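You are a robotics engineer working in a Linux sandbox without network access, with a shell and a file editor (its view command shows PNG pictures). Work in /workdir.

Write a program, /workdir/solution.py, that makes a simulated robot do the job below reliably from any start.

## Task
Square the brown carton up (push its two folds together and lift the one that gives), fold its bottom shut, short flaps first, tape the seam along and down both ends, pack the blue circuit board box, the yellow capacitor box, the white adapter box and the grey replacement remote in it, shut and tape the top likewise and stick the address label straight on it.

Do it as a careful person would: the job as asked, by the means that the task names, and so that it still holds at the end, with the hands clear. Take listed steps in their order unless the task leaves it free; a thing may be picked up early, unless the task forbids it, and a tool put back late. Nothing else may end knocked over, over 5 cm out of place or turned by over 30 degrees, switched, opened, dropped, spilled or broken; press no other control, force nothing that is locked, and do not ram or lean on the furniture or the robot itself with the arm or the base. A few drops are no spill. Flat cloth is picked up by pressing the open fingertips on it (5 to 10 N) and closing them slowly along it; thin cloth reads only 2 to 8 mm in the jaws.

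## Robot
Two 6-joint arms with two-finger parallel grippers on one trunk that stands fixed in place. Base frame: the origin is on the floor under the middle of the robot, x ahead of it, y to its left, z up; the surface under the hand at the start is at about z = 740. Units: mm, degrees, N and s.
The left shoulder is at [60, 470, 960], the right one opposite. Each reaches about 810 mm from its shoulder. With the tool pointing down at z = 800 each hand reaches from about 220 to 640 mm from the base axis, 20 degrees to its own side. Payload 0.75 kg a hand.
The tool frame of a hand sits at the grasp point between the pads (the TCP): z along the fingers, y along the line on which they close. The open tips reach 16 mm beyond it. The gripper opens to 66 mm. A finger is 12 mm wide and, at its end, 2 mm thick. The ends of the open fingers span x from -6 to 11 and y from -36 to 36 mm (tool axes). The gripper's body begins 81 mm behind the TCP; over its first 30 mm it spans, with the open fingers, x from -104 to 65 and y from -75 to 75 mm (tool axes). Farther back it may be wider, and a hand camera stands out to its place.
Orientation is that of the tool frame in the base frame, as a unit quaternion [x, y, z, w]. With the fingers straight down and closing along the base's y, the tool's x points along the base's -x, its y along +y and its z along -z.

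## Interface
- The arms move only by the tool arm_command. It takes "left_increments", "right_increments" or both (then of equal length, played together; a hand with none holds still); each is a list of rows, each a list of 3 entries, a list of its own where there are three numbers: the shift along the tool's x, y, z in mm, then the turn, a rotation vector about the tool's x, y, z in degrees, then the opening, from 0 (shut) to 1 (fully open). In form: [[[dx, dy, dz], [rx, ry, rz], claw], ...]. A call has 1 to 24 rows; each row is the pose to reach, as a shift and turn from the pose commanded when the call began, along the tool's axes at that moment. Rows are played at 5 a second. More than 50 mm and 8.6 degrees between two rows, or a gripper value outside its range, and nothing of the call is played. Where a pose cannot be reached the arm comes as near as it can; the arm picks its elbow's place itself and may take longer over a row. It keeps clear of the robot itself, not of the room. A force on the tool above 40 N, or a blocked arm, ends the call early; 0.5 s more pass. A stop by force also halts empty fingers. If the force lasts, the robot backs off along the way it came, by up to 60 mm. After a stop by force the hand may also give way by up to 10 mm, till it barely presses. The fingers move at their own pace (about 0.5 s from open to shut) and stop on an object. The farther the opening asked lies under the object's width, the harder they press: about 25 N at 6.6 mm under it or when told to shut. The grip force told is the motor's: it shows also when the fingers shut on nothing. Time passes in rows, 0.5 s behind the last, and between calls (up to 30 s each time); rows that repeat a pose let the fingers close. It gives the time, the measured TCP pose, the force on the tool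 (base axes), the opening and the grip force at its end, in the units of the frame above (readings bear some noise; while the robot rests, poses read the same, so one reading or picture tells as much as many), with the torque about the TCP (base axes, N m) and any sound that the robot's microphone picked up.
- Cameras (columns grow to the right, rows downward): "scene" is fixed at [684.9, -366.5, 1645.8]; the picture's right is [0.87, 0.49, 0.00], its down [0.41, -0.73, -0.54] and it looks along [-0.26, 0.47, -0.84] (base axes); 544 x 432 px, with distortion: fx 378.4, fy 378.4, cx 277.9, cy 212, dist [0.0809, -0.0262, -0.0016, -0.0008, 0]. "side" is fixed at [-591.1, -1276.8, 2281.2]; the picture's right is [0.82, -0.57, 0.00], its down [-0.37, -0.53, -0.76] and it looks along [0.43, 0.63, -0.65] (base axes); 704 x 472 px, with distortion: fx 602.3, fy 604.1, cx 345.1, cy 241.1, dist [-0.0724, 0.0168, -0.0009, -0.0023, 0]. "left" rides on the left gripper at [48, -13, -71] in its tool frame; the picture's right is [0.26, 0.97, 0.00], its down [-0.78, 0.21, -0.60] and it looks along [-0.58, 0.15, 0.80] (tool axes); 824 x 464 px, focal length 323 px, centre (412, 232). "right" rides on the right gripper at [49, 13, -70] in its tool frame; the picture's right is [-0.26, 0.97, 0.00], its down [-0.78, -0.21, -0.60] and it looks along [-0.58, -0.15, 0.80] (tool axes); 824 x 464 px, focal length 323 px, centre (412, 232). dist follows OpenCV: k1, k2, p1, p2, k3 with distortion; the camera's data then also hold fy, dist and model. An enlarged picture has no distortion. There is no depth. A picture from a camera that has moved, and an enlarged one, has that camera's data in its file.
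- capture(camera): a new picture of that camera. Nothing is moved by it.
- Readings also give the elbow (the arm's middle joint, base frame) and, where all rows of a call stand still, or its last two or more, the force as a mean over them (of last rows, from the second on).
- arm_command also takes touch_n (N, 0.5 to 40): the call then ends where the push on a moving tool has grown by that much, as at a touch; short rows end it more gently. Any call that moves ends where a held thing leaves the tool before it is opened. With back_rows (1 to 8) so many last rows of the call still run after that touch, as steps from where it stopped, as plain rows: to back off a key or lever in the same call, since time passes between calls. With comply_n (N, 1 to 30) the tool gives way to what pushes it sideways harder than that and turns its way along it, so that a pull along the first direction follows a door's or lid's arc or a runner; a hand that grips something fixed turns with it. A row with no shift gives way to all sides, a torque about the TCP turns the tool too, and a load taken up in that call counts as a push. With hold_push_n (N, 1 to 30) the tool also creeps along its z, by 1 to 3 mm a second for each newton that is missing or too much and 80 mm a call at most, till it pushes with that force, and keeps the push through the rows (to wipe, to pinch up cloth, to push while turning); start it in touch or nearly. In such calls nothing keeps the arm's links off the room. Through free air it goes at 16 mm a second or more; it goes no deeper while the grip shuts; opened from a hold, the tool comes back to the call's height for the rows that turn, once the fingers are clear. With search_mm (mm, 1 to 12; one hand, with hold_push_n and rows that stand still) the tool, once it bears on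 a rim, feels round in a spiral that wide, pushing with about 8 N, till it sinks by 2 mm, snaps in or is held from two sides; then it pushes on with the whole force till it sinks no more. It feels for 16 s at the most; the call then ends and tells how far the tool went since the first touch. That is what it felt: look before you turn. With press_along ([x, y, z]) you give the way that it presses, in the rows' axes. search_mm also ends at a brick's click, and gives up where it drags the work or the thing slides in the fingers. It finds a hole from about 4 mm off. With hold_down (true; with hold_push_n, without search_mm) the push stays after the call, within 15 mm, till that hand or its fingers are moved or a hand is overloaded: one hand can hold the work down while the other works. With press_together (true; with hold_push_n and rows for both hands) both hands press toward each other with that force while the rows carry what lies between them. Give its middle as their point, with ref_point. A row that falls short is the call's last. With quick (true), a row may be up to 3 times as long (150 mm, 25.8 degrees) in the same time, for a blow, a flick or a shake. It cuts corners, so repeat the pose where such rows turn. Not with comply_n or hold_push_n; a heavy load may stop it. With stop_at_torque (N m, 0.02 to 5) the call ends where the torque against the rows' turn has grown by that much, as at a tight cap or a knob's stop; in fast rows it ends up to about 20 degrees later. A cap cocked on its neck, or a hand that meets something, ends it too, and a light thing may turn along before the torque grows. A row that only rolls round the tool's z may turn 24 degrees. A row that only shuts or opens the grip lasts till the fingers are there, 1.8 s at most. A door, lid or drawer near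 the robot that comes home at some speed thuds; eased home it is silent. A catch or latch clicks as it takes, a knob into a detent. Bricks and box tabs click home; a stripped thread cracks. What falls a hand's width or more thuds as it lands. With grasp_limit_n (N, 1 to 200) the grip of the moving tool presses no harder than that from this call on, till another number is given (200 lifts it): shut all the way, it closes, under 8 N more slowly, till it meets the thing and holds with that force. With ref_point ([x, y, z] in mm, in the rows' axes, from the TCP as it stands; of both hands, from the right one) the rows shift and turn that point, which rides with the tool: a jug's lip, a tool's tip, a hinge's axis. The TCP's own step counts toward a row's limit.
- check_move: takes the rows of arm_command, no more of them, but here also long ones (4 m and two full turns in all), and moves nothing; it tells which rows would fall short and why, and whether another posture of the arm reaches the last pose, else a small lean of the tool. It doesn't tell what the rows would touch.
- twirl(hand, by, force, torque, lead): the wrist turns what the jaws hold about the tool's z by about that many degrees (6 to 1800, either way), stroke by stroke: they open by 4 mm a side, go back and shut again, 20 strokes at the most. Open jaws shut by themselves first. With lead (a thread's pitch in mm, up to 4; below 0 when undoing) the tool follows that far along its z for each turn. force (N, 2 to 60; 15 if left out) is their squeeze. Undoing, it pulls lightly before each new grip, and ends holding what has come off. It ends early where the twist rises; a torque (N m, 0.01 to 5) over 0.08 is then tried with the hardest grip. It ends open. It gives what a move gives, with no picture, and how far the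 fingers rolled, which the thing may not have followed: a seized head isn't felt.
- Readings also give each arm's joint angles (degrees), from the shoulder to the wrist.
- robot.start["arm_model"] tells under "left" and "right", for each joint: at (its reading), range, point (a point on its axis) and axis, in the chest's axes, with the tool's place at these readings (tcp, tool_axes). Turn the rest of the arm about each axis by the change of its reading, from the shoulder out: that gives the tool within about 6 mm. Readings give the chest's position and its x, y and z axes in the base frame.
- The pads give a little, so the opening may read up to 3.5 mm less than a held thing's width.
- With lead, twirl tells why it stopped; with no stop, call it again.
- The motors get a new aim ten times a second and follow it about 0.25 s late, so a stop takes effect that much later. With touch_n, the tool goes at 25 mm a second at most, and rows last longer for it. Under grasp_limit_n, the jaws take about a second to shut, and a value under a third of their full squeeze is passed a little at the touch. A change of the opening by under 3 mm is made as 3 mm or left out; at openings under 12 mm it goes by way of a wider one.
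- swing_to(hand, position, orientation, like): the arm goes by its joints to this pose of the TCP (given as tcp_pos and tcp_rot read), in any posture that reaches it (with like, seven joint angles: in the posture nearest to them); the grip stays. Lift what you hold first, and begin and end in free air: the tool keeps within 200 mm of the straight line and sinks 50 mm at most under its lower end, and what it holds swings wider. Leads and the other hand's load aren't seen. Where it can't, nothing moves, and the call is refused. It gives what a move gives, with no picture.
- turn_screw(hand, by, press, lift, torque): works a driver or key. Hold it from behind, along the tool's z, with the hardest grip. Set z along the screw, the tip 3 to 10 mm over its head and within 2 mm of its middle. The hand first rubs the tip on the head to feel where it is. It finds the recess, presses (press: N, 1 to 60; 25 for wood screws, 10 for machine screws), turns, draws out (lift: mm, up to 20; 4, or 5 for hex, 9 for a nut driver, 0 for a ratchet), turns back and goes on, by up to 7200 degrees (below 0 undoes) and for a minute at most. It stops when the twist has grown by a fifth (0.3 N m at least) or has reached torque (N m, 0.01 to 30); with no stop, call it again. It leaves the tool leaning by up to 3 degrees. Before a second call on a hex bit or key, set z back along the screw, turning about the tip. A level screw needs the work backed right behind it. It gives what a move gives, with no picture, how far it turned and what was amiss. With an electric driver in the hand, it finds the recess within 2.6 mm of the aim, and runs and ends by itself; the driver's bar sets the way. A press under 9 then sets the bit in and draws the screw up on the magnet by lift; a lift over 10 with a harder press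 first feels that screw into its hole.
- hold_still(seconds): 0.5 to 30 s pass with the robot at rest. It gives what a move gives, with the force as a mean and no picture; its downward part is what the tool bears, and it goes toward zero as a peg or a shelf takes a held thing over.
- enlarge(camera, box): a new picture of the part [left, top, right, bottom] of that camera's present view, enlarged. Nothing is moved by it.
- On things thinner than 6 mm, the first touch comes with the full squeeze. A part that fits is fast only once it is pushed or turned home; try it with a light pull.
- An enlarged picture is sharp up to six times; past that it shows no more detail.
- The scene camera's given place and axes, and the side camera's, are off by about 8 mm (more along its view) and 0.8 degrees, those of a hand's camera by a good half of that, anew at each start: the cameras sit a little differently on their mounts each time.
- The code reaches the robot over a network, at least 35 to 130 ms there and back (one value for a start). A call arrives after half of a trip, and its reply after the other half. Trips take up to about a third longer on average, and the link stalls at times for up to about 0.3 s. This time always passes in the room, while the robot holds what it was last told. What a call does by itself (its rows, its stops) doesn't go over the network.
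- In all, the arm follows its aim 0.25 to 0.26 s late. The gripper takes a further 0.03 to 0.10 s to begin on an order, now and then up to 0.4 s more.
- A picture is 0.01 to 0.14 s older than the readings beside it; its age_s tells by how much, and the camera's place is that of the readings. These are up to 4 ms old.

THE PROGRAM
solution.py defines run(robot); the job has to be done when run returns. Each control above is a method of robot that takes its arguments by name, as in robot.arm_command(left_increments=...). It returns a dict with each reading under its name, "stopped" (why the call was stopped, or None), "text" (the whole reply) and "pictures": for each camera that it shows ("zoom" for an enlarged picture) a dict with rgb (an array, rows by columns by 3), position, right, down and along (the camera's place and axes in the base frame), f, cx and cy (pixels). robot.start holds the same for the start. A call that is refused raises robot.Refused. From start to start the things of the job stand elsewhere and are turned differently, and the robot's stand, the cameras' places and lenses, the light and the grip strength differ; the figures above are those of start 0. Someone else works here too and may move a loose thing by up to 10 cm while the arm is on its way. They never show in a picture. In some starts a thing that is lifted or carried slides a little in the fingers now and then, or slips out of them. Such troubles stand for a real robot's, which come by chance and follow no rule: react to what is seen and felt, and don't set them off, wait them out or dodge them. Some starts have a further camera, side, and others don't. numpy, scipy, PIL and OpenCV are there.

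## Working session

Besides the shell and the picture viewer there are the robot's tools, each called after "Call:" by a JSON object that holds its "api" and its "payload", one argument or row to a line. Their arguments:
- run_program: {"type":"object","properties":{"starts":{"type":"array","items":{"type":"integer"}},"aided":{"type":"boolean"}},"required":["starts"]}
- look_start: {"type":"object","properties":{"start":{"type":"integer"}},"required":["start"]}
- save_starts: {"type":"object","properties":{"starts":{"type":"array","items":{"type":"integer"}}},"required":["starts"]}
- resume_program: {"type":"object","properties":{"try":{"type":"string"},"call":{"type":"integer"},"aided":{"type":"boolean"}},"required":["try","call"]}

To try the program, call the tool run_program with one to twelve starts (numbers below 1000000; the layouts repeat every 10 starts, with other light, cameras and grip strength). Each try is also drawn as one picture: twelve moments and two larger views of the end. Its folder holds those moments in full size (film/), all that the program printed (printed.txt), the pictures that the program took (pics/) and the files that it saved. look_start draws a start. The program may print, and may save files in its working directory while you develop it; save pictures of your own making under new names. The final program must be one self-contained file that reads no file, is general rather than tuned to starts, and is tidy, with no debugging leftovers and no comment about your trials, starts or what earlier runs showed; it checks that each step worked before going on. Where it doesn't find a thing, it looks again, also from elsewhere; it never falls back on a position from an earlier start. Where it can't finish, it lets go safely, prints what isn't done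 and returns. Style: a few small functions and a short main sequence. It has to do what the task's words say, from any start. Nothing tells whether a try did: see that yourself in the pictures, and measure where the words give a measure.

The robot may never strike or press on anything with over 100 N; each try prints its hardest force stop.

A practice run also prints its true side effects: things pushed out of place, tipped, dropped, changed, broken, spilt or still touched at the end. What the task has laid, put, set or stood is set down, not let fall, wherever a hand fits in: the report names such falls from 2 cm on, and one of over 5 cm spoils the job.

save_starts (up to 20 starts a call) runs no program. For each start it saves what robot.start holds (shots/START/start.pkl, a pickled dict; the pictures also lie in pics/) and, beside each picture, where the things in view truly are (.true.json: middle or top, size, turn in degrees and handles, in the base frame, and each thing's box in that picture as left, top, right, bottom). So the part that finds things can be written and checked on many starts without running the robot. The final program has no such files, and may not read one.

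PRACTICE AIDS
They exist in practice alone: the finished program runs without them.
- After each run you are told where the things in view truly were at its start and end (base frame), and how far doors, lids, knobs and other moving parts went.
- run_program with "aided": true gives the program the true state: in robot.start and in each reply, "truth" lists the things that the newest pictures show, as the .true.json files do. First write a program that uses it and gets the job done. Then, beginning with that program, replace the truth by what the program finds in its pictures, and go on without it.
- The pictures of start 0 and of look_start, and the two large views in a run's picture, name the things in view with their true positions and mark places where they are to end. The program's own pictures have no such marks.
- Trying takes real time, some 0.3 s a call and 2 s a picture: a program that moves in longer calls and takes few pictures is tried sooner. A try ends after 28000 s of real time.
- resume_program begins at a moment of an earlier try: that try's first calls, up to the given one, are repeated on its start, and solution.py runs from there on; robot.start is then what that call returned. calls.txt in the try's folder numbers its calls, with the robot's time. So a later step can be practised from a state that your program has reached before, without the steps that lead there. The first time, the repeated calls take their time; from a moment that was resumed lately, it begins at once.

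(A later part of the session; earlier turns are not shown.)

```bash
cd /workdir/dev; cat src/5_carton.py
```

```text
# ---------------------------------------------------------------- squaring the carton

OPEN, SHUT, SPLAYED = (0,) * 4, (90,) * 4, (-30, -30, -45, -45)
FLAT_PLACE, SQUARE_PLACE = vec(440, 125), vec(440, 35)
WORK_PLACE, PACK_PLACE = vec(405, -55, -25), vec(400, 70, -18)    # x, y and heading
ON_LEGS, UPRIGHT = TABLE + 177, TABLE + 102                                                      # heights of the rim


def tips(point, R, claw=None, push=None):
    return Way(point - R[:, 2] * TIP, R, claw, push)


def lifted(way, height):
    return Way(way.p + Z * height, way.R, way.claw)


def see_lying(bot, shear, doubt, level=False):
    """The middle of the wall that the carton lies on, the direction of its left fold, and how far it is opened."""
    def shape(v):
        C = turn(Z * (v[3] - 180)) @ turn(X * 90)
        return carton_shape(v[:3] + C @ heading(v[4]) * 75 + Z * 2.5, C, v[4], OPEN, OPEN)
    for _ in tries('the carton is not seen lying on the table', 2):
        views = views_of(bot, vec(440, 80, 790), 280)
        v, quality = cover(views, shape, (440, 130, TABLE, 90, shear), (40, 50, 4 if level else 1, 12, doubt))
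        seen('lying', v, quality, views, shape(v))
        if quality > 0.6:
            if level:
                bot.level(v[2] - TABLE)
            return vec(v[0], v[1], TABLE), heading(v[3]), v[4]
        rest(bot)


def lay_out_flat(bot):
    """Slide the flat carton under the left fingertips to where both its folds are free."""
    for k in tries('the flat carton does not slide', 4):
        c, u, _ = see_lying(bot, 2, 0.5, level=k == 0)
        if norm(c[:2] - FLAT_PLACE) < 22:
            return c, u
        first, last = (tips(vec(*point, TABLE + 12), leaning(-u, 10), 1, -Z * 9) for point in (c[:2], FLAT_PLACE))
        bot.travel('left', lifted(first, 20))
        bot.settle('left')
        bot.go('left', first, step=6)
        bot.go('left', last, step=15)
        bot.go('left', lifted(last, 5), lifted(last, 60))
        rest(bot)


def edges(point, toward, lean, push=None):
    """Open fingertips whose heels are level with a point and whose leading edges are over it."""
    R = leaning(toward, lean)
    return tips(point + Z * 12 * sin(lean) + R[:, 0] * 6, R, 0.8, push)


def fold_stop(c, u, shear, force=0, down=0):
    """The left fingertips on the table with their edges in the left fold, leaning as far as the wall needs."""
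    return edges(c + u * 107 + Z * 1.5 * (down == 0), -u, max(17, shear - 43), -u * force - Z * down)


def open_carton(bot):
    """Push the two folds together and lift the right one, which gives."""
    def lifter(shear, force, down=0):
        below = np.interp(shear, (20, 60), (0, 9))
        fold = c - u * (107 + 150 * cos(shear)) + Z * (150 * sin(shear) - 5 - below)
        return edges(fold, u, lean, u * force - Z * down)

    def raising(*angles):
        forces = np.interp(angles, (7, 10, 20, 45), (14, 19, 14, 8))
        bot.both(*[(fold_stop(c, u, a, force, 4), lifter(a, force)) for a, force in zip(angles, forces)], step=6)

    for k in tries('the flat carton does not open', 6):
        (c, u), lean = lay_out_flat(bot), (32, 6)[k % 2]
        right, c = lifter(2, 0, 3), c + u * 11
        left, right = fold_stop(c, u, 2, 0, 6), right._replace(p=right.p - u * 12)
        bot.travel('left', lifted(left, 20))
        bot.travel('right', lifted(right, 20))
        bot.settle('left', 'right')
        bot.both((left, right), (left, lifter(2, 1, 3)), (fold_stop(c, u, 2, 13, 5), lifter(2, 13, 2)), step=4)
        probe('push')
        raising(7, 8, 10, 10, 20, 30, 42)
        probe('lift')
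        gives = norm(np.subtract(*[p + R @ (-6, 0, TIP) for p, R in map(bot.pose, SHOULDER)])) < 358
        if gives:
            raising(*range(48, 85, 6))
            probe('up')
        bot.go('right', *[lifted(lifter(a, 0), 0) for a in (range(80, 29, -10) if gives else (20, 4))], step=15)
        left, right = bot.arm['left'].p, bot.arm['right'].p
        bot.both((Way(left + u * 10 + Z * 15), Way(right - u * 30 + Z * 10)), (Way(left + u * 20 + Z * 150), Way(right - u * 70 + Z * 120)))
        rest(bot)
        if see_lying(bot, 25, 20)[2] > 15:
            return


def fork(c, u, shear, force=0, down=0, back=0):
    """The open right jaws astride the raised fold: one finger on the wall below it, one on the wall on top."""
    z, up, wall = u * cos(55) - Z * sin(55), u * sin(55) + Z * cos(55), Z * sin(shear) - u * cos(shear)
    fold, slope = c - u * 112 + Z * 2 + wall * 150, max(shear, 55)
    lower = fold + (u * cos(slope) - Z * sin(slope)) * np.interp(shear, (55, 80), (22, 36)) / sin(max(shear, 90))
    push = (u * sin(shear) + Z * cos(shear)) * force - wall * down
    return tips(lower + up * JAWS / 2 - z * back, frame(z, np.cross(up, z)), 1, push)


def square_carton(bot):
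    """The walls spring back, so they are held well past square until they stay square."""
    for _ in tries('the carton does not stay square', 5):
        c, u, shear = see_lying(bot, 60, 25)
        if shear > 86:
            return c, u, shear
        left, right = fold_stop(c + u * 14, u, shear), fork(c - u * 15, u, shear)
        bot.travel('right', fork(c - u * 15, u, shear, back=70))
        bot.travel('left', lifted(left, 25))
        bot.settle('left', 'right')
        bot.both((left, right), (fold_stop(c, u, shear), fork(c, u, shear)), step=8)
        c, u = vec(*SQUARE_PLACE, TABLE), Y
        bot.both((fold_stop(c, u, shear + 5, 3), fork(c, u, shear + 5, 3)), step=12, swing=3)
        bot.both(*[(fold_stop(c, u, a, force), fork(c, u, a, force, np.interp(a, (70, 88), (0, 20))))
                   for a in np.linspace(shear + 5, 88, 14) for force in [min(10, (a - shear) / 3)]])
        probe('90')
        bot.shift('left', u * 20 + Z * 8, u * 120 + Z * 150)
        bot.go('right', *[fork(c, u, a, 9, np.interp(a, (100, 135), (20, 10))) for a in range(93, 136, 3)])
        probe('135')
        bot.wait(60)
        bot.go('right', *[fork(c, u, a) for a in range(130, 79, -5)], fork(c, u, 80, back=60))
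        rest(bot)


class Box:
    """The standing carton: x runs to its far end, y to its left side, and heights count from the rim."""

    def __init__(self, place, rim):
        self.place, self.rim, self.axes = place, rim, turn(Z * place[2])
        self.x, self.y = self.axes.T[:2]

    def at(self, x, y, z):
        return vec(*self.place[:2], self.rim) + self.axes @ (x, y, z)

    def poke(self, x, y, z, toward, lean, claw=0, push=None):
        return tips(self.at(x, y, z), leaning(heading(self.place[2] + toward), lean), claw, push)

    def flap(self, k, angle, radius, off, aside=0):
        """A point off the outer face of a flap, and the direction from there into the flap."""
        out = (X, -X, Y, -Y)[k]
        along, face = Z * cos(angle) - out * sin(angle), out * cos(angle) + Z * sin(angle)
        point = (out * 110 if k < 2 else out * 75 + Z * 4) + along * radius + face * off + np.cross(Z, out) * aside
        return point, -self.axes @ face


def see_box(bot, place, rim, flaps, doubt=15):
    """The standing carton, with the angles of its upper flaps."""
    def shape(v):
        return carton_shape(vec(v[0], v[1], rim - HEIGHT / 2), turn(Z * v[2]), v[3], v[4:], OPEN if rim == ON_LEGS else SHUT)
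    for _ in tries('the carton is not seen standing', 2):
        views = views_of(bot, vec(*place[:2], rim - 30), 240)
        v, quality = cover(views, shape, (*place, 90, *flaps), (30, 30, 10, 3, *[doubt] * 4))
        seen('box', v, quality, views, shape(v))
        if quality > 0.6:
            box = Box(v[:3], rim)
            box.flaps = v[4:]
            return box
        rest(bot)


def stand_up(bot):
    """Pinch the upper bottom flap and tip the carton onto its top flaps; it sags, so the hand turns on past upright."""
    def holding(share, angle, height, back=0):
        place = start + (WORK_PLACE + (*heading(WORK_PLACE[2] + 90)[:2] * 76, 0) - start) * share
        C = turn(Z * place[2]) @ turn(X * (90 - angle))
        return Way(vec(*place[:2], TABLE + height) + C @ ((-55, 0, 48) - pinch[:, 2] * back), C @ pinch)

    pinch = frame(X * sin(35) - Z * cos(35), -X)
    for _ in tries('the carton cannot be pinched'):
        c, u, shear = square_carton(bot)
        start = vec(*(c - u * 152 * cos(shear) + np.cross(Z, u) * 50)[:2], azimuth(-u))
        bot.travel('left', holding(0, 0, 173, 80)._replace(claw=1))
        bot.settle('left')
        bot.go('left', holding(0, 0, 153, 60), holding(0, 0, 153), Way(claw=0), Way(), Way(), Way(), step=15)
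        probe('pinch')
        if bot.width('left') > 0.8:
            break
        bot.go('left', Way(claw=1), Way(), holding(0, 0, 173, 80))
    bot.go('left', *[holding(angle / 120, angle, min(153 + angle * 2, 243)) for angle in range(10, 121, 10)], step=20, swing=4)
    probe('hang')
    bot.go('left', holding(1, 120, 186), holding(1, 90, 184), step=10, swing=3)
    probe('level')
    bot.go('left', holding(1, 90, 176), Way(claw=0.8), Way(), Way(), step=4)
    bot.go('left', holding(1, 90, 200, 80))
    bot.place = WORK_PLACE
    rest(bot)


# ---------------------------------------------------------------- flaps

def splay(bot, box, flaps, hands, to):
    """Bend two facing flaps outward, out of the hands' way; hands are each one's lean, its heading and its roll."""
    def at(angle, force=0, height=0):
        ways = []
        for k, (lean, toward, roll) in zip(flaps, hands):
            point, inward = box.flap(k, -angle, 52, np.interp(angle, (0, 60), (-16, -5)))
            R = box.axes @ frame(leaning(heading(toward), lean)[:, 2], heading(roll))
            ways.append(tips(box.at(*point) + Z * height, R, 0, -inward * force))
        return ways
    start = min(-8, -max(box.flaps[list(flaps)]))
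    for side, way in zip(SHOULDER, at(start, 0, 50)):
        bot.travel(side, way, box.rim + 115)
    bot.both(*[at(angle, np.interp(angle, (0, 50), (0, 6))) for angle in np.linspace(start, to, 11)], step=12)
    probe('splay')
    bot.both(at(to * 0.7, 0, 5), at(to * 0.45, 0, 15), at(to * 0.45, 0, 90))


def splay_sides(bot, box):
    splay(bot, box, (2, 3), ((38, -35, -110), (15, 90, 120)), 100)


def splay_ends(bot, box):
    splay(bot, box, (1, 0), ((15, -55, 180), (33, 65, -135)), 70)


def fold_ends(bot, box, to):
    """Press both short flaps in past square and keep them there until they take a set; False if they jam."""
    def at(angle, off=6, height=0, force=0):
        (near, inward), (far, inward2) = (box.flap(k, angle, 49, off, aside) for k, aside in ((1, 27), (0, 36)))
        lean = np.interp(angle - height, (20, 85), (38, 20))
        return box.poke(*near + Z * height, -55, 23, push=inward * force), box.poke(*far + Z * height, 100, lean, push=inward2 * force)
    start = min(*box.flaps[:2], 0) - 5
    for side, way in zip(SHOULDER, at(start, 32, 40)):
        bot.travel(side, way, box.rim + 105)
    bot.settle('left', 'right')
    bot.both(at(start, 32), *[at(angle, force=np.interp(angle - start, (20, 70), (0, 7))) for angle in np.linspace(start, to, 16)], step=12)
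    probe('ends')
    folded = all(bot.pose(side)[0][2] < way.p[2] for side, way in zip(SHOULDER, at(102)))
    bot.wait(90 if folded else 0)
    bot.both(at(100, 11), at(70, 16), at(45, 21), at(45, 21, 55))
    rest(bot)
    return folded


def fold_sides(bot, box, wedged):
    """Press both long flaps shut until they take a set.

    Where the short flaps still stand too high, the right jaws wedge them down until the left flap is over them.
    """
    def wedge(z, claw, push=None):
        return box.poke(0, -0.3 * z, z, 90, 25, claw, push)

    def at(k, angle, off=6, height=0, force=0, down=0):
        point, inward = box.flap(k, angle, 48, off)
        lean = 58 if wedged and k == 2 else 48
        return box.poke(*point + Z * height, -65 if k == 2 else 125, lean, push=inward * force - Z * down)

    def sweep(k, first, last, down=0):
        return [at(k, angle, force=np.interp(angle - starts[k - 2], (10, 70), (0, 9)), down=np.interp(angle, (20, 60), (0, down)))
                for angle in np.linspace(first, last, 14)]

    starts = box.flaps[2:] - 8
    bot.travel('left', at(2, starts[0], 30, 30), box.rim + 105)
    bot.travel('right', wedge(60, 0.6) if wedged else at(3, starts[1], 30, 30), box.rim + 105)
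    bot.settle('left', 'right')
    if wedged:
        bot.go('right', wedge(12, 0.6), Way(claw=1), Way(), step=10)
        bot.go('right', wedge(-22, 1, -Z * 6), step=4)
        probe('wedge')
        bot.both((at(2, starts[0], 25), Way()), *[(way, Way(push=-way.push * (1, 1, 0) - Z * 6)) for way in sweep(2, starts[0], 68, 5)], step=10)
        probe('l68')
        bot.go('right', wedge(-22, 0.3), Way(), wedge(90, 0.3), step=15)
        bot.go('left', *sweep(2, 68, 90, 5)[::3], step=10)
        bot.go('right', Way(bot.arm['right'].p - box.y * 120 + Z * 30, claw=0), at(3, starts[1], 35, 50), at(3, starts[1], 25))
        bot.go('right', *sweep(3, starts[1], 90, 3), step=10)
    else:
        bot.both((at(2, starts[0], 25), at(3, starts[1], 25)), *zip(sweep(2, starts[0], 90, 3), sweep(3, starts[1], 90, 3)), step=10)
    probe('both')
    folded = all(bot.pose(side)[0][2] < at(k, 70).p[2] for side, k in zip(SHOULDER, (2, 3)))
    bot.wait(30 if folded else 0)
    bot.both((at(2, 60, 16), at(3, 60, 16)), (at(2, 30, 40, 70), at(3, 30, 40, 70)))
    rest(bot)
    return folded


def hold_shut(bot, box):
    """The left fingers press both side flaps down, astride the seam at the near end."""
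    bot.travel('left', box.poke(-75, 0, 100, 0, 40, 0.7), box.rim + 115)
    bot.settle('left')
    bot.go('left', box.poke(-75, 0, 60, 0, 40, 0.7), box.poke(-75, 0, 13, 0, 40, 0.7, -Z * 20), step=6)
    probe('straddle')


# ---------------------------------------------------------------- carrying

def clamp(box, z, roll, pitch, gap=0, force=0):
    """Both hands' open fingertips on the long walls, rolled about the line between them."""
    return [tips(box.at(0, side * (78 + gap), z), box.axes @ turn(Y * (roll + 20 * (side < 0))) @ frame(-side * Y, Z)
                 @ turn(-Y * pitch * np.sign(cos(roll))), 1, -side * box.y * force) for side in (1, -1)]


def close_in(bot, box, z, roll):
    for side, way in zip(SHOULDER, clamp(box, z + 40, roll, 15, 70)):
        bot.travel(side, way)
    bot.both(clamp(box, z, roll, 15, 50), clamp(box, z, roll, 15, 12))
    bot.settle('left', 'right')
    bot.both(clamp(box, z, roll, 15, 0, 12), step=4)


def draw_back(bot, box, z):
    bot.both(clamp(box, z, -180, 15, 15), step=5)
    bot.both(clamp(box, z + 20, -180, 15, 80))
    rest(bot)


def turn_over(bot, box):
    close_in(bot, box, -61, 0)
    bot.both(clamp(box, 4, 0, 15, 0, 12), step=10)
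    bot.both(*[clamp(Box(box.place + (WORK_PLACE - box.place) * k, box.rim), 4, -180 * k, 15 * abs(1 - 2 * k), 0, 12)
               for k in np.linspace(0, 1, 13)])
    probe('over')
    box = Box(WORK_PLACE, UPRIGHT)
    bot.both(clamp(box, -20, -180, 15, 0, 12), step=15)
    bot.both(clamp(box, -42, -180, 15, 0, 12), step=4)
    draw_back(bot, box, -40)


def put_box(bot, place, rim, flaps):
    """The carton as it is seen to stand, after carrying it to its place if it was off."""
    for _ in tries('the carton cannot be carried to its place', 4):
        box = see_box(bot, bot.place, rim, flaps)
        if norm(box.place[:2] - place[:2]) < 18 and abs(box.place[2] - place[2]) < 6:
            return box
        close_in(bot, box, -42, -180)
        goal, z, bot.place = Box(place, rim), -32 if rim == ON_LEGS else -42, place
        bot.both(*[clamp(*at, -180, 15, 0, 12) for at in ((box, z), (goal, z), (goal, -42))], step=8, swing=3)
        draw_back(bot, goal, -42)
```

```bash
cd /workdir/dev; cat src/2_see.py src/3_find.py src/4_gun.py; cat dbg.py
```

```text
# ---------------------------------------------------------------- pictures

class View:
    """A picture with the place and axes of its camera."""

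    def __init__(self, picture):
        self.picture, self.rgb, self.f = picture, picture['rgb'], picture['f']
        self.place = vec(picture['position'])
        self.axes = turn(rotvec(np.column_stack([picture[k] for k in ('right', 'down', 'along')])))

    def moved_to(self, p, R):
        view = View(self.picture)
        view.place, view.axes = p + R @ self.place, R @ self.axes
        return view

    def seen_from(self, p, R):
        return self.moved_to(-p @ R, R.T)

    def depth(self, points):
        return (points - self.place) @ self.axes[:, 2]

    def project(self, points):
        d = (points - self.place) @ self.axes
        return d[..., :2] / np.maximum(d[..., 2:], 1) * self.f + (self.picture['cx'], self.picture['cy'])

    def sample(self, image, points):
        return cv2.remap(image, self.project(points).astype(np.float32), None, cv2.INTER_LINEAR)

    def colours(self):
        """Log brightness, red over green and green over blue, all taken from the grey of the table."""
        mix = vec((1 / 3, 1, 0), (1 / 3, -1, 1), (1 / 3, 0, -1))
        logs = cv2.GaussianBlur((np.log(self.rgb + 8.0) @ mix).astype(np.float32), None, 0.8)
        grey = (np.abs(logs[..., 1:]).max(2) < 0.17) & (logs[..., 0] > 4.3)
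        return logs - (np.median(logs[grey], 0) if grey.sum() > 1000 else np.float32((5, 0, 0)))


def grid(corner, across, down, width, height):
    rows, columns = np.indices((height, width))
    return corner + columns[..., None] * across + rows[..., None] * down


# ---------------------------------------------------------------- calibration

POSTURES = [(5, 15, 75, 5, 90, -50), (5, 10, 130, 105, 65, -125), (10, 20, 115, 100, 95, -20), (5, 25, 90, 80, 90, 25),
            (65, 35, 70, -40, 100, 40), (65, 40, 65, -60, 80, 85), (65, 15, 120, -80, 60, 120),
            (60, 10, 125, -105, 40, 60), (60, 30, 60, -55, 85, -85), (55, 30, 65, -45, 55, -115)]
ARM_SPREAD = [1, 0.3, 0.3, 3, 3, 3] + [5, 4, 2] + [0.2] * 2 + [4] * 3 + [0.3] * 3
SPREAD = vec(ARM_SPREAD * 2 + [7] * 3 + [0.6] * 3)


def features(view):
    """Keypoints, descriptors and rays of the view, laid flat on the back of the bench and on its top."""
    grey, found = cv2.cvtColor(view.rgb, cv2.COLOR_RGB2GRAY), []
    for corner, down, height in ((vec(810, 600, 1060), unit(vec(-0.42, 0, -1)), 400), (vec(750, 600, 760), -X, 520)):
        keys, descriptors = cv2.SIFT_create(1000, enable_precise_upscale=True).detectAndCompute(
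            view.sample(grey, grid(corner, -Y, down, 1300, height)), None)
        spots = vec([key.pt for key in keys]).reshape(-1, 2)
        rays = corner + spots @ vec(-Y, down) - view.place
        found.append((spots, descriptors, rays / norm(rays, axis=1)[:, None]))
    return found


def shared_rays(one, other):
    """Pairs of rays that meet in the same point of some flat thing."""
    for (spots, descriptors, rays), (spots2, descriptors2, rays2) in zip(one, other):
        if min(len(spots), len(spots2)) < 10:
            continue
        pairs = np.array([(a.queryIdx, a.trainIdx) for a, b in cv2.BFMatcher().knnMatch(descriptors, descriptors2, 2)
                          if a.distance < 0.75 * b.distance])
        while len(pairs) >= 10:
            flat = cv2.findHomography(spots[pairs[:, 0]], spots2[pairs[:, 1]], cv2.RANSAC, 1.5, maxIters=400)[1][:, 0] > 0
            if flat.sum() < 10:
                break
            yield from zip(rays[pairs[flat, 0]], rays2[pairs[flat, 1]])
            pairs = pairs[~flat]


def calibrate(bot):
    """Look at the bench from many postures and find the faults of arms and cameras that make all rays meet."""
    shots = []
    for side in SHOULDER:
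        rest(bot)
        for q in POSTURES:
            bot.travel(side, Way(*forward(side, vec(q))[2:], 1), 930)
            bot.go(side, Way())
            shots.append((side, bot.reply, View(bot.robot.capture(camera=side)['pictures'][side])))
    rest(bot)
    for spot in [vec(730, y, 870) for y in (-380, -220, 30, 160, 290)] + [vec(600, 480, 790), vec(430, 470, 760), vec(480, -260, 760)]:
        shots += [('scene', bot.reply, view) for view in [bot.look('scene', spot, 130)] if view]
    found = [features(view) for _, _, view in shots]
    i, j, ray, ray2 = map(np.array, zip(*[(i, j, *rays) for i, j in itertools.combinations(range(len(shots)), 2)
                                          if shots[i][0] != 'scene' for rays in shared_rays(found[i], found[j])]))

    def gaps(faults):
        bot.arm['left'].fault, bot.arm['right'].fault, bot.scene_fault = np.split(faults, (17, 34))
        places, turns = [], []
        for name, bot.reply, view in shots:
            told, true = bot.camera(name)
            turns.append(true[1] @ told[1].T)
            places.append(true[0] + turns[-1] @ (view.place - told[0]))
        base = vec(places)[j] - vec(places)[i]
        a, b = np.einsum('nij,nj->ni', vec(turns)[i], ray), np.einsum('nij,nj->ni', vec(turns)[j], ray2)
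        return 320 * (np.cross(base, a) * b).sum(1) / np.hypot(norm(np.cross(base, a), axis=1), norm(np.cross(base, b), axis=1))

    def misfit(faults, pixels):
        e = gaps(faults) / pixels
        return np.r_[e / (1 + e * e) ** 0.4 / 2, faults / SPREAD]

    faults = 0 * SPREAD
    for pixels in (10, 3, 1, 0.4):
        faults = least_squares(misfit, faults, x_scale=SPREAD, max_nfev=8, args=(pixels,)).x
    gap = np.abs(gaps(faults))
    for arm in bot.arm.values():
        arm.p, arm.R = true_pose(arm.side, arm.q, arm.fault)
    note('calibration', len(gap), float(np.median(gap)), int((gap[j >= 20] < 1).sum()), int((gap[(i < 10) & (j >= 10) & (j < 20)] < 1).sum()))
    if np.median(gap) > 0.5:
        raise Trouble('the pictures do not agree')


def watching(place, target):
    """The way at which a hand's camera has the target in sight above the fingers."""
    off = target - place - Z * 70
    return Way(place, leaning(unit(off * (1, 1, 0)), azimuth((-off[2], norm(off[:2]))) - 20), 1)


def rest(bot, *sides):
    """Take the hands out of the way and out of the scene camera's sight lines, their own cameras toward the work."""
    for side in sides or SHOULDER:
        way = watching(vec(380, 330, 1060) if side == 'left' else vec(300, -600, 1060), vec(430, 20, 790))
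        if norm(bot.arm[side].p - way.p) > 20:
            bot.travel(side, way)


# ---------------------------------------------------------------- finding things

def best(score, guess, spread, rounds=20):
    """The values about the guess that score highest, by an evolution strategy that is started twice."""
    random, middle = np.random.default_rng(0), vec(guess)
    for width in (1, 0.3):
        shape = np.diag(vec(spread) * width) ** 2
        for _ in range(rounds):
            trials = random.multivariate_normal(0 * middle, shape, 48)
            elite = trials[np.argsort([-score(middle + trial) for trial in trials])[:10]]
            middle, shape = middle + elite.mean(0), 0.55 * shape + 0.045 * elite.T @ elite
    return middle


# A thing's top is drawn as rectangles (x, y, length, width, colour), the first of them its outline.
Thing = namedtuple('Thing', 'name side top marks')
PAPER, TEXT, INK, RED = (0.45, 0, 0), (-0.05, 0, 0), (-0.9, 0, 0), (-0.1, 0.7, 0.05)
BLUE_BOX = Thing('blue box', 'left', TABLE + 26, [
    (0, 0, 125, 55, (-0.45, -0.42, -0.52)), (0, 0, 86, 33, PAPER), (0, 7.5, 75, 7, TEXT), (0, -6.5, 67, 11, TEXT)])
YELLOW_BOX = Thing('yellow box', 'left', TABLE + 30, [
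    (0, 0, 85, 50, (-0.1, 0.2, 0.8)), (0, 0, 58, 30, PAPER), (0, 7, 51, 6, TEXT), (0, -6, 51, 6, TEXT)])
WHITE_BOX = Thing('white box', 'left', TABLE + 34, [
    (0, 0, 90, 52, (0.38, 0, 0)), (0, 0, 62, 31, PAPER), (0, 8, 56, 5, TEXT), (0, -6, 56, 9, TEXT)])
REMOTE = Thing('remote', 'right', TABLE + 19, [
    (0, 0, 150, 42, (0.05, 0, -0.06)), (-23, 0, 23, 23, INK), (-23, 0, 10, 10, PAPER), (58.5, 10, 7, 7, RED),
    (-52.5, -9, 5, 16, RED), (-52.5, 13.5, 5, 7, (-0.4, -0.4, -0.6)), (-52.5, 4.5, 5, 7, (0, 0.2, 0.8)),
    *[(x, y, 7.5, 7.5, INK) for x in (7, 19, 31, 43) for y in (-12, 0, 12)]])
LABEL = Thing('label', 'left', TABLE + 75, [
    (0, 0, 114, 76, (1.1, 0, 0)), (-35, 0, 25, 48, (0.4, 0, 0)), (-6, 7, 4, 48, (0.7, 0, 0)), (46, 9, 5, 44, (0.5, 0, 0))])
MARGIN = 7


def drawing(thing, pixel):
    """Places in a thing's top and the colours there."""
    half = vec(thing.marks[0][2:4]) / 2 + MARGIN
    y, x = np.mgrid[-half[1]:half[1]:0.5, -half[0]:half[0]:0.5]
    image = np.zeros((*x.shape, 3))
    for u, v, length, width, colour in thing.marks:
        image[(abs(x - u) < length / 2) & (abs(y - v) < width / 2)] = colour
    layers = [cv2.resize(layer, None, fx=0.5 / pixel, fy=0.5 / pixel, interpolation=cv2.INTER_AREA)
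              for layer in (np.dstack([x, y, 0 * x]), cv2.GaussianBlur(image, None, 2))]
    return layers[0], layers[1].astype(np.float32)


def find(view, thing, around, radius):
    """The middle and heading of the top that looks most like the thing's, and how alike they are (up to 1)."""
    colours, matches = np.clip(view.colours(), -1, 1), []
    spots, image = drawing(thing, 2)
    size = int(radius + spots[..., 0].max())
    for angle in range(0, 360, 8):
        along, across = 2 * heading(angle), 2 * heading(angle + 90)
        plan = grid(around - (along + across) * size / 2, along, across, size, size)
        fits = cv2.matchTemplate(view.sample(colours, plan) + np.float32(np.random.rand(size, size, 3) / 8), image, cv2.TM_CCOEFF_NORMED)
        _, likeness, _, (column, row) = cv2.minMaxLoc(fits)
        matches.append((likeness, *(plan[row, column] - turn(Z * angle) @ spots[0, 0]), angle))
    spots, image = drawing(thing, 1)

    def alike(v):
        return cv2.matchTemplate(view.sample(colours, v[:3] + spots @ turn(Z * v[3]).T), image, cv2.TM_CCOEFF_NORMED)[0, 0]

    rough = max(matches)[1:]
    v = best(lambda v: alike(v) - ((v[2] - around[2]) / 60) ** 2, rough, (2, 2, 3, 3), 8)
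    return v[:3], v[3], alike(v)


def warmth(colours):
    return np.minimum(colours[..., 1] / 0.2, (colours[..., 1] + colours[..., 2]) / 0.46) * 3 - 1.5


def redness(colours):
    return (colours[..., 1] - colours[..., 2] - 0.2) * 8


def votes(view, hue):
    """From 1 where the picture has a hue to -1 where it has not, and near 0 where the dark robot may hide it."""
    colours = view.colours()
    sure = np.clip(hue(colours), -np.clip(2.5 * colours[..., 0] + 2.5, 0.1, 1), np.clip(2 * colours[..., 0] + 3.6, 0, 1))
    return cv2.resize(sure, None, fx=0.5, fy=0.5, interpolation=cv2.INTER_AREA)


def cover(views, shape, guess, spread):
    """The values at which a shape (for each hue, its convex parts) best covers the views, and how well (up to 1)."""
    guess, spread = vec(guess), vec(spread)
    maps = [(view, hue, votes(view, hue)) for view in views for hue in shape(guess)]

    def covered(values, measure=np.asarray):
        parts, total = shape(values), 0
        for view, hue, image in maps:
            mask = np.zeros(image.shape, np.uint8)
            for part in parts[hue]:
                cv2.fillConvexPoly(mask, cv2.convexHull(np.int32((view.project(part) - 0.5) * 8)), 1, shift=4)
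            total += cv2.countNonZero(mask) * cv2.mean(measure(image), mask)[0]
        return total

    values = best(lambda v: covered(v) - 30 * norm((v - guess) / spread) ** 2, guess, spread)
    return values, covered(values) / (1 + covered(values, np.abs))


def box(*spans):
    return vec(list(itertools.product(*spans)))


def disc(x, y, radius, heights):
    return vec([(x + radius * cos(a), y + radius * sin(a), z) for a in range(0, 360, 15) for z in heights])


# The gun's axes: from the roller's middle, x away from the handle, y toward the roll, z along the roller.
HANDLE, HUB, ROLL = box((-294, -166), (22.5, 43.5), (-18, 18)), disc(-105, 59, 36, [27]), disc(-105, 59, 53.5, [-25, 25])
GUN_MIDDLE = vec(-141.5, 50.5, 29)


def gun_shape(p, G):
    handle, hub, roll = (p + part @ G.T for part in (HANDLE, HUB, ROLL))
    return {redness: [handle, hub], warmth: [handle, roll]}


LENGTH, WIDTH, HEIGHT, FLAP = 225, 155, 101, 75


def carton_shape(p, C, shear, upper, lower):
    """Walls and flaps about the carton's middle, x along it and z up its tube.

    Flaps go in the order far, near, left, right, by their angle from the wall's plane; at 90 they are shut.
    """
    along, across = X * LENGTH / 2, heading(shear) * WIDTH / 2
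    parts = []
    for k, (out, half) in enumerate([(along, across), (-along, across), (across, along), (-across, along)]):
        edge, inward = vec(out + half, out - half), -unit(out - unit(half) * (out @ unit(half)))
        parts.append(np.vstack([edge + Z * HEIGHT / 2, edge - Z * HEIGHT / 2]))
        for up, angle in ((Z, upper[k]), (-Z, lower[k])):
            hinge = edge - vec(unit(half), -unit(half)) * 2 + up * (HEIGHT / 2 + 4 * (k > 1) * sin(angle))
            parts.append(np.vstack([hinge, hinge + FLAP * (up * cos(angle) + inward * sin(angle))]))
    return {warmth: [p + part @ C.T for part in parts]}


def views_of(bot, middle, radius):
    """Pictures of a ball in space from all cameras that are outside it and see it."""
    views = [bot.look(name, middle, radius) for name in bot.lens if norm(bot.camera(name)[1][0] - middle) > radius]
    return [view for view in views if view]


def tries(trouble, count=3):
    yield from range(count)
    raise Trouble(trouble)


# ---------------------------------------------------------------- tape gun

GRIP = vec(-195, 33, -4), turn(Y * -46) @ turn(Z * 180) @ leaning(X, 0)    # the tool in the gun's axes
PARKING = vec(165, -165, 862), turn(Z * 21)                                # on the robot's stand
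GUN_WEIGHT = 5


def gun_way(grip, p, G, push=None):
    return Way(p + G @ grip[0], G @ grip[1], None, push)


def see_gun(bot, p, G, spread):
    """The pose of the gun where it lies."""
    def pose(v):
        return v[:3] - turn(Z * v[3]) @ GUN_MIDDLE, turn(Z * v[3])
    middle = p + G @ GUN_MIDDLE
    views = [view for name in ('scene', 'right') for view in [bot.look(name, middle, 190 + spread)] if view]
    v, quality = cover(views, lambda v: gun_shape(*pose(v)), (*middle, azimuth(G[:, 0])), (spread, spread, 4, spread / 3))
    seen('gun', v, quality, views, gun_shape(*pose(v)))
    return pose(v) if quality > 0.6 else None


def feel_gun(bot):
    """See how the gun sits in the jaws, for it creeps under its own weight."""
    if not 17 < bot.width('right') < 27:
        raise Trouble('the tape gun has left the hand')
    (p, R), (hold, held) = bot.pose('right'), bot.grip

    def pose(v):
        G = R @ GRIP[1].T @ turn(v[3:])
        return p - G @ v[:3], G
    views = [bot.look('right', p, 300), bot.look('scene', p + R[:, 2] * 50, 190)]
    v, quality = cover([view for view in views if view], lambda v: gun_shape(*pose(v)),
                       (*hold, *rotvec(GRIP[1] @ held.T)), (6, 1, 4, 2, 7, 3))
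    seen('held', v, quality, views, gun_shape(*pose(v)))
    bot.grip = v[:3], pose(v)[1].T @ R
    bot.arm['right'].lever = -v[:3] @ bot.grip[1]


def take_gun(bot):
    for _ in tries('the tape gun cannot be taken', 5):
        way = gun_way(GRIP, *bot.gun)
        bot.travel('right', way._replace(p=way.p + Z * 140, claw=1), 1000)
        found = see_gun(bot, *bot.gun, 40)
        if not found:
            continue
        moved, bot.gun = norm(found[0] - bot.gun[0]), found
        if moved > 30:
            continue
        way = gun_way(GRIP, *bot.gun)
        bot.go('right', Way(way.p + Z * 45, way.R, 0.8))
        bot.settle('right')
        bot.go('right', way, step=12)
        bot.grasp('right')
        if 17 < bot.width('right') < 27:
            bot.grip, bot.arm['right'].weight = (GRIP[0], turn(Y * -8) @ GRIP[1]), GUN_WEIGHT
            bot.shift('right', Z * 30, step=8)
            return bot.shift('right', Z * 130, step=20)
        bot.go('right', Way(claw=0.8), Way(), Way(way.p + Z * 60))


def lay_gun(bot, p, G):
    """Set the gun down; its drooping nose lands first and turns it back in the jaws."""
    arm = bot.arm['right']
    bot.go('right', gun_way(GRIP, p + Z * 110, G), step=25)
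    feel_gun(bot)
    grip = bot.grip[0], GRIP[1]
    bot.go('right', gun_way(grip, p + Z * 70, G), step=15)
    bot.settle('right')
    arm.weight, arm.lever = 0, 0 * Z
    bot.go('right', gun_way(grip, p - Z * 2, G, -Z * 2), step=6)
    probe('laid', 'gun')
    bot.grasp('right', 0.8)
    bot.shift('right', Z * 140, step=20)
    bot.gun = see_gun(bot, p, G, 20)
    if not bot.gun:
        raise Trouble('the tape gun does not lie where it was put')


def swing_gun(p, G):
    """Ways that take the gun from over where it lies to where it hangs ready, its weight always on one side."""
    start, ready, angle = gun_way(GRIP, p + Z * 140, G).p, vec(330, -330, 1080), azimuth(G[:, 0])
    return [Way(start + (ready - start) * k + Z * 50 * sin(180 * k),
                turn(Z * (angle - (115 + angle) * k)) @ turn(Y * 46 * min(1, 2 * k)) @ GRIP[1]) for k in np.linspace(0, 1, 11)]


def clear_gun_away(bot):
    """The gun lies where the carton is to be worked on, so it waits on the robot's stand."""
    for spot in tries('the tape gun is nowhere to be seen', 4):
        bot.gun = see_gun(bot, vec(600, -180, TABLE + 29), np.eye(3), 50)
        if bot.gun:
            break
        bot.travel('right', watching(vec(250, -100 - 100 * spot, 1060), vec(450, -130, TABLE)))
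    take_gun(bot)
    bot.home = bot.gun
    lay_gun(bot, *PARKING)
    rest(bot)


def tape(bot, box):
    """Roll the tape up the far end, along the seam and down the near end, and cut it."""
    def roller(s, z, lean, forth=0, down=0, aside=0):
        G = box.axes @ np.column_stack([-Z, X, -Y]) @ turn(Z * lean)
        return gun_way(bot.grip, box.at(s, aside, z + 6), G, box.axes @ (forth, 0, -down))

    def roll(*ways):
        bot.go('right', *ways, step=4, swing=2.5)

    take_gun(bot)
    bot.go('right', *swing_gun(*bot.gun))
    feel_gun(bot)
    bot.go('right', roller(140, 40, 14, aside=-80), roller(145, -20, 14), step=20)
    feel_gun(bot)
    bot.go('right', roller(140, -60, 12), step=10)
    bot.settle('right')
    probe('near')
    roll(roller(124, -60, 12, -10), Way(), Way())
    probe('press')
    roll(roller(124, -25, 13, -10), roller(124, -2, 25, -10), roller(121, 7, 25, -6, 6), roller(112, 12, 28, 0, 10),
         roller(42, 12, 28, 0, 15))
    probe('along')
    feel_gun(bot)
    bot.shift('left', Z * 30, Z * 70 + box.y * 120)
    roll(roller(-25, 12, 35, -3, 15))
    bot.go('left', box.poke(30, 78, 38, -65, 45), box.poke(30, 48, 23, -65, 45))
    bot.go('left', box.poke(30, 48, 8, -65, 45, push=-Z * 15), step=5)
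    roll(roller(-105, 12, 55, -3, 10))
    probe('edge')
    feel_gun(bot)
    roll(roller(-118, 14, 60, -3, 3), roller(-134, 10, 60, -3), roller(-134, -20, 60), roller(-124, -20, 60, 10),
         roller(-124, -58, 60, 10))
    probe('down')
    roll(roller(-124, -14, 60, 10), roller(-135, -14, 60), roller(-135, -52, 60))
    probe('again')
    roll(roller(-135, -56, 40, 3), roller(-135, -56, 12, 3))
    probe('cut')
    roll(roller(-145, -50, 12))
    bot.go('right', roller(-200, -10, 35, aside=-170), swing_gun(*PARKING)[-1])
    bot.shift('left', Z * 50)


def park_gun(bot, p, G):
    bot.go('right', *swing_gun(p, G)[::-1])
    lay_gun(bot, p, G)


# ================================================================ development tail
import pickle, time, json, traceback
from PIL import Image
np.set_printoptions(precision=1, suppress=True, linewidth=220)
RESUME = None
say = print
def print(*a, **k):
    if globals().get('DRY'): return say(*a, **k)
    with open('log.txt', 'a') as f: say(*a, file=f, **k)
class Tap:
    def __init__(s, robot): s.r = robot; s.start = robot.start; s.Refused = robot.Refused; s.n = 0; s.truth = {}; s.fresh = {}; s.t = robot.start['time_s']; s.take(robot.start); s.views = []
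    def take(s, r):
        for t in r.get('truth') or []: s.truth[t['name']] = s.fresh[t['name']] = t
    def __getattr__(s, name):
        def call(**kw):
            r = getattr(s.r, name)(**kw); s.n += 1; s.take(r); s.t = r.get('time_s', s.t)
            if name in ('arm_command', 'swing_to', 'hold_still'):
                for l in r['text'].split('\n'):
                    if l and not l.startswith(('time_s', 'left_', 'right_', 'chest', 'elbow', 'stopped', 'left j', 'right j', 'stops so far', 'left joints', 'right joints')) and (HEAR or not l.startswith('heard: rip')): print('TXT', s.t, l[:130])
                if r['stopped']: print('STOP', s.t, r['stopped'][:130])
            return r
        return call
HEAR = False
def note(*a): print(*[np.round(v, 2) if isinstance(v, float) else v for v in a])
def save(name, rgb): TAP.k = getattr(TAP.__class__, 'k', 0); Tap.k = Tap.__dict__.get('k', 0) + 1; Image.fromarray(rgb).save(f'{Tap.k:03d}_{name}.png')
SEEN = []
def overlay(view, shape):
    im = view.rgb.copy()
    for p in sum(shape.values(), []): cv2.polylines(im, [cv2.convexHull(np.int32(view.project(p) * 16))], True, (0, 255, 255), 1, cv2.LINE_AA, 4)
    return im
def brief(*names):
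    out = []
    for n, t in TAP.fresh.items():
        if n.startswith('brown carton') and 'carton' in names:
            if n == 'brown carton': out.insert(0, f"c{vec(t['centre']).astype(int)}y{t['yaw']:.0f}t{t['tilt']}")
            elif 'now' in t and (abs(t['now']) > 3) and not (n.endswith('wall') and any(o[0] == 'w' for o in out)): out.append(f"w{180 - t['now'] if 'back' in n else t['now']:.0f}" if n.endswith('wall') else f"{n.split()[2][0]}{n.split()[3][0]}{t['now']:.0f}")
        elif any(k in n for k in names if k != 'carton') and 'centre' in t and not n.startswith(('brown carton', 'goal')): out.append(f"{n[:6]}{vec(t['centre']).astype(int)}y{t.get('yaw')}t{t.get('tilt')}")
    return ' '.join(out)
def seen(tag, v, quality, views, shape):
    if globals().get('DRY'): return
    views = [w for w in views if w]; Tap.k = Tap.__dict__.get('k', 0) + 1
    print(f'{Tap.k} {TAP.t:.0f}s', tag, vec(v), f'q{quality:.2f}', len(views), '|', brief('carton' if tag in ('lying', 'box') else 'gun' if tag in ('gun', 'held') else tag.split()[0]))
    ims = [cv2.resize(overlay(w, shape), (w.rgb.shape[1] * 432 // w.rgb.shape[0], 432)) for w in views]
    if ims: Image.fromarray(np.hstack(ims)).save(f'{Tap.k:03d}_{tag}.jpg', quality=88)
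    pickle.dump((tag, v, [w.__dict__ for w in views], dict(TAP.fresh)), open(f'{Tap.k:03d}_{tag}.pkl', 'wb')); TAP.fresh = {}
PROBE = True
def probe(tag, *names, radius=230):
    if globals().get('DRY') or not PROBE: return
    TAP.fresh = {}; Tap.k = Tap.__dict__.get('k', 0) + 1; b = BOT; busy = [h for h in SHOULDER if norm(b.arm[h].p[:2] - (430, 0)) < 300] or ['left']
    v = b.look('scene', sum(b.arm[h].p for h in busy) / len(busy) * (.5, .5, .5) + vec(215, 0, 410), radius)
    if v: Image.fromarray(v.rgb).save(f'{Tap.k:03d}_{tag}.jpg', quality=88)
    print(f'{Tap.k} {TAP.t:.0f}s', tag, *[f"{h[0]}:e{(b.pose(h)[0] - b.arm[h].p).round().astype(int)}F{vec(b.reply[h + '_force']).round().astype(int)}w{b.width(h):.0f}" for h in busy], brief('carton', *names, *(['gun'] * (b.arm['right'].weight > 0)))); TAP.fresh = {}
def run(robot):
    global TAP, BOT
    TAP = Tap(robot); MARKS = []
    if RESUME:
        n, k0, state, truth = pickle.loads(RESUME); bot = Bot.__new__(Bot); TAP.n = n; TAP.truth = truth
        bot.__dict__.update(state); bot.robot = TAP
        bot.arm = {h: Arm(h) for h in SHOULDER}
        for h in SHOULDER: bot.arm[h].__dict__.update(state['arm'][h])
        bot.lens = {}
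        for h, d in state['lens'].items(): bot.lens[h] = View.__new__(View); bot.lens[h].__dict__.update(d); bot.lens[h].rgb = bot.lens[h].picture['rgb'] = np.zeros(d['shape'], np.uint8)
    else: bot = Bot(TAP); k0 = 0
    BOT = bot
    def mark(k):
        st = {a: v for a, v in bot.__dict__.items() if a != 'robot'}; st['arm'] = {h: a.__dict__ for h, a in bot.arm.items()}; st['reply'] = {a: v for a, v in bot.reply.items() if a not in ('pictures', 'truth', 'arm_model')}
        st['lens'] = {h: dict(f=v.f, place=v.place, axes=v.axes, shape=v.rgb.shape, picture={a: w for a, w in v.picture.items() if a != 'rgb'}) for h, v in bot.lens.items()}
        MARKS.append((k, TAP.n, pickle.dumps((TAP.n, k, st, TAP.truth)))); pickle.dump(MARKS, open('marks.pkl', 'wb'))
    try:
        for k, stage in enumerate(STAGES):
            if k >= k0: mark(k); print('--', k, stage.__name__); stage(bot)
        mark(len(STAGES))
    except Trouble as e: print('TROUBLE at stage', k, TAP.t, e); say('TROUBLE at stage', k, TAP.t, e, [f.name for f in traceback.extract_tb(e.__traceback__)][1:-1])
    except Exception: say('stage', k, traceback.format_exc()[-700:])
```

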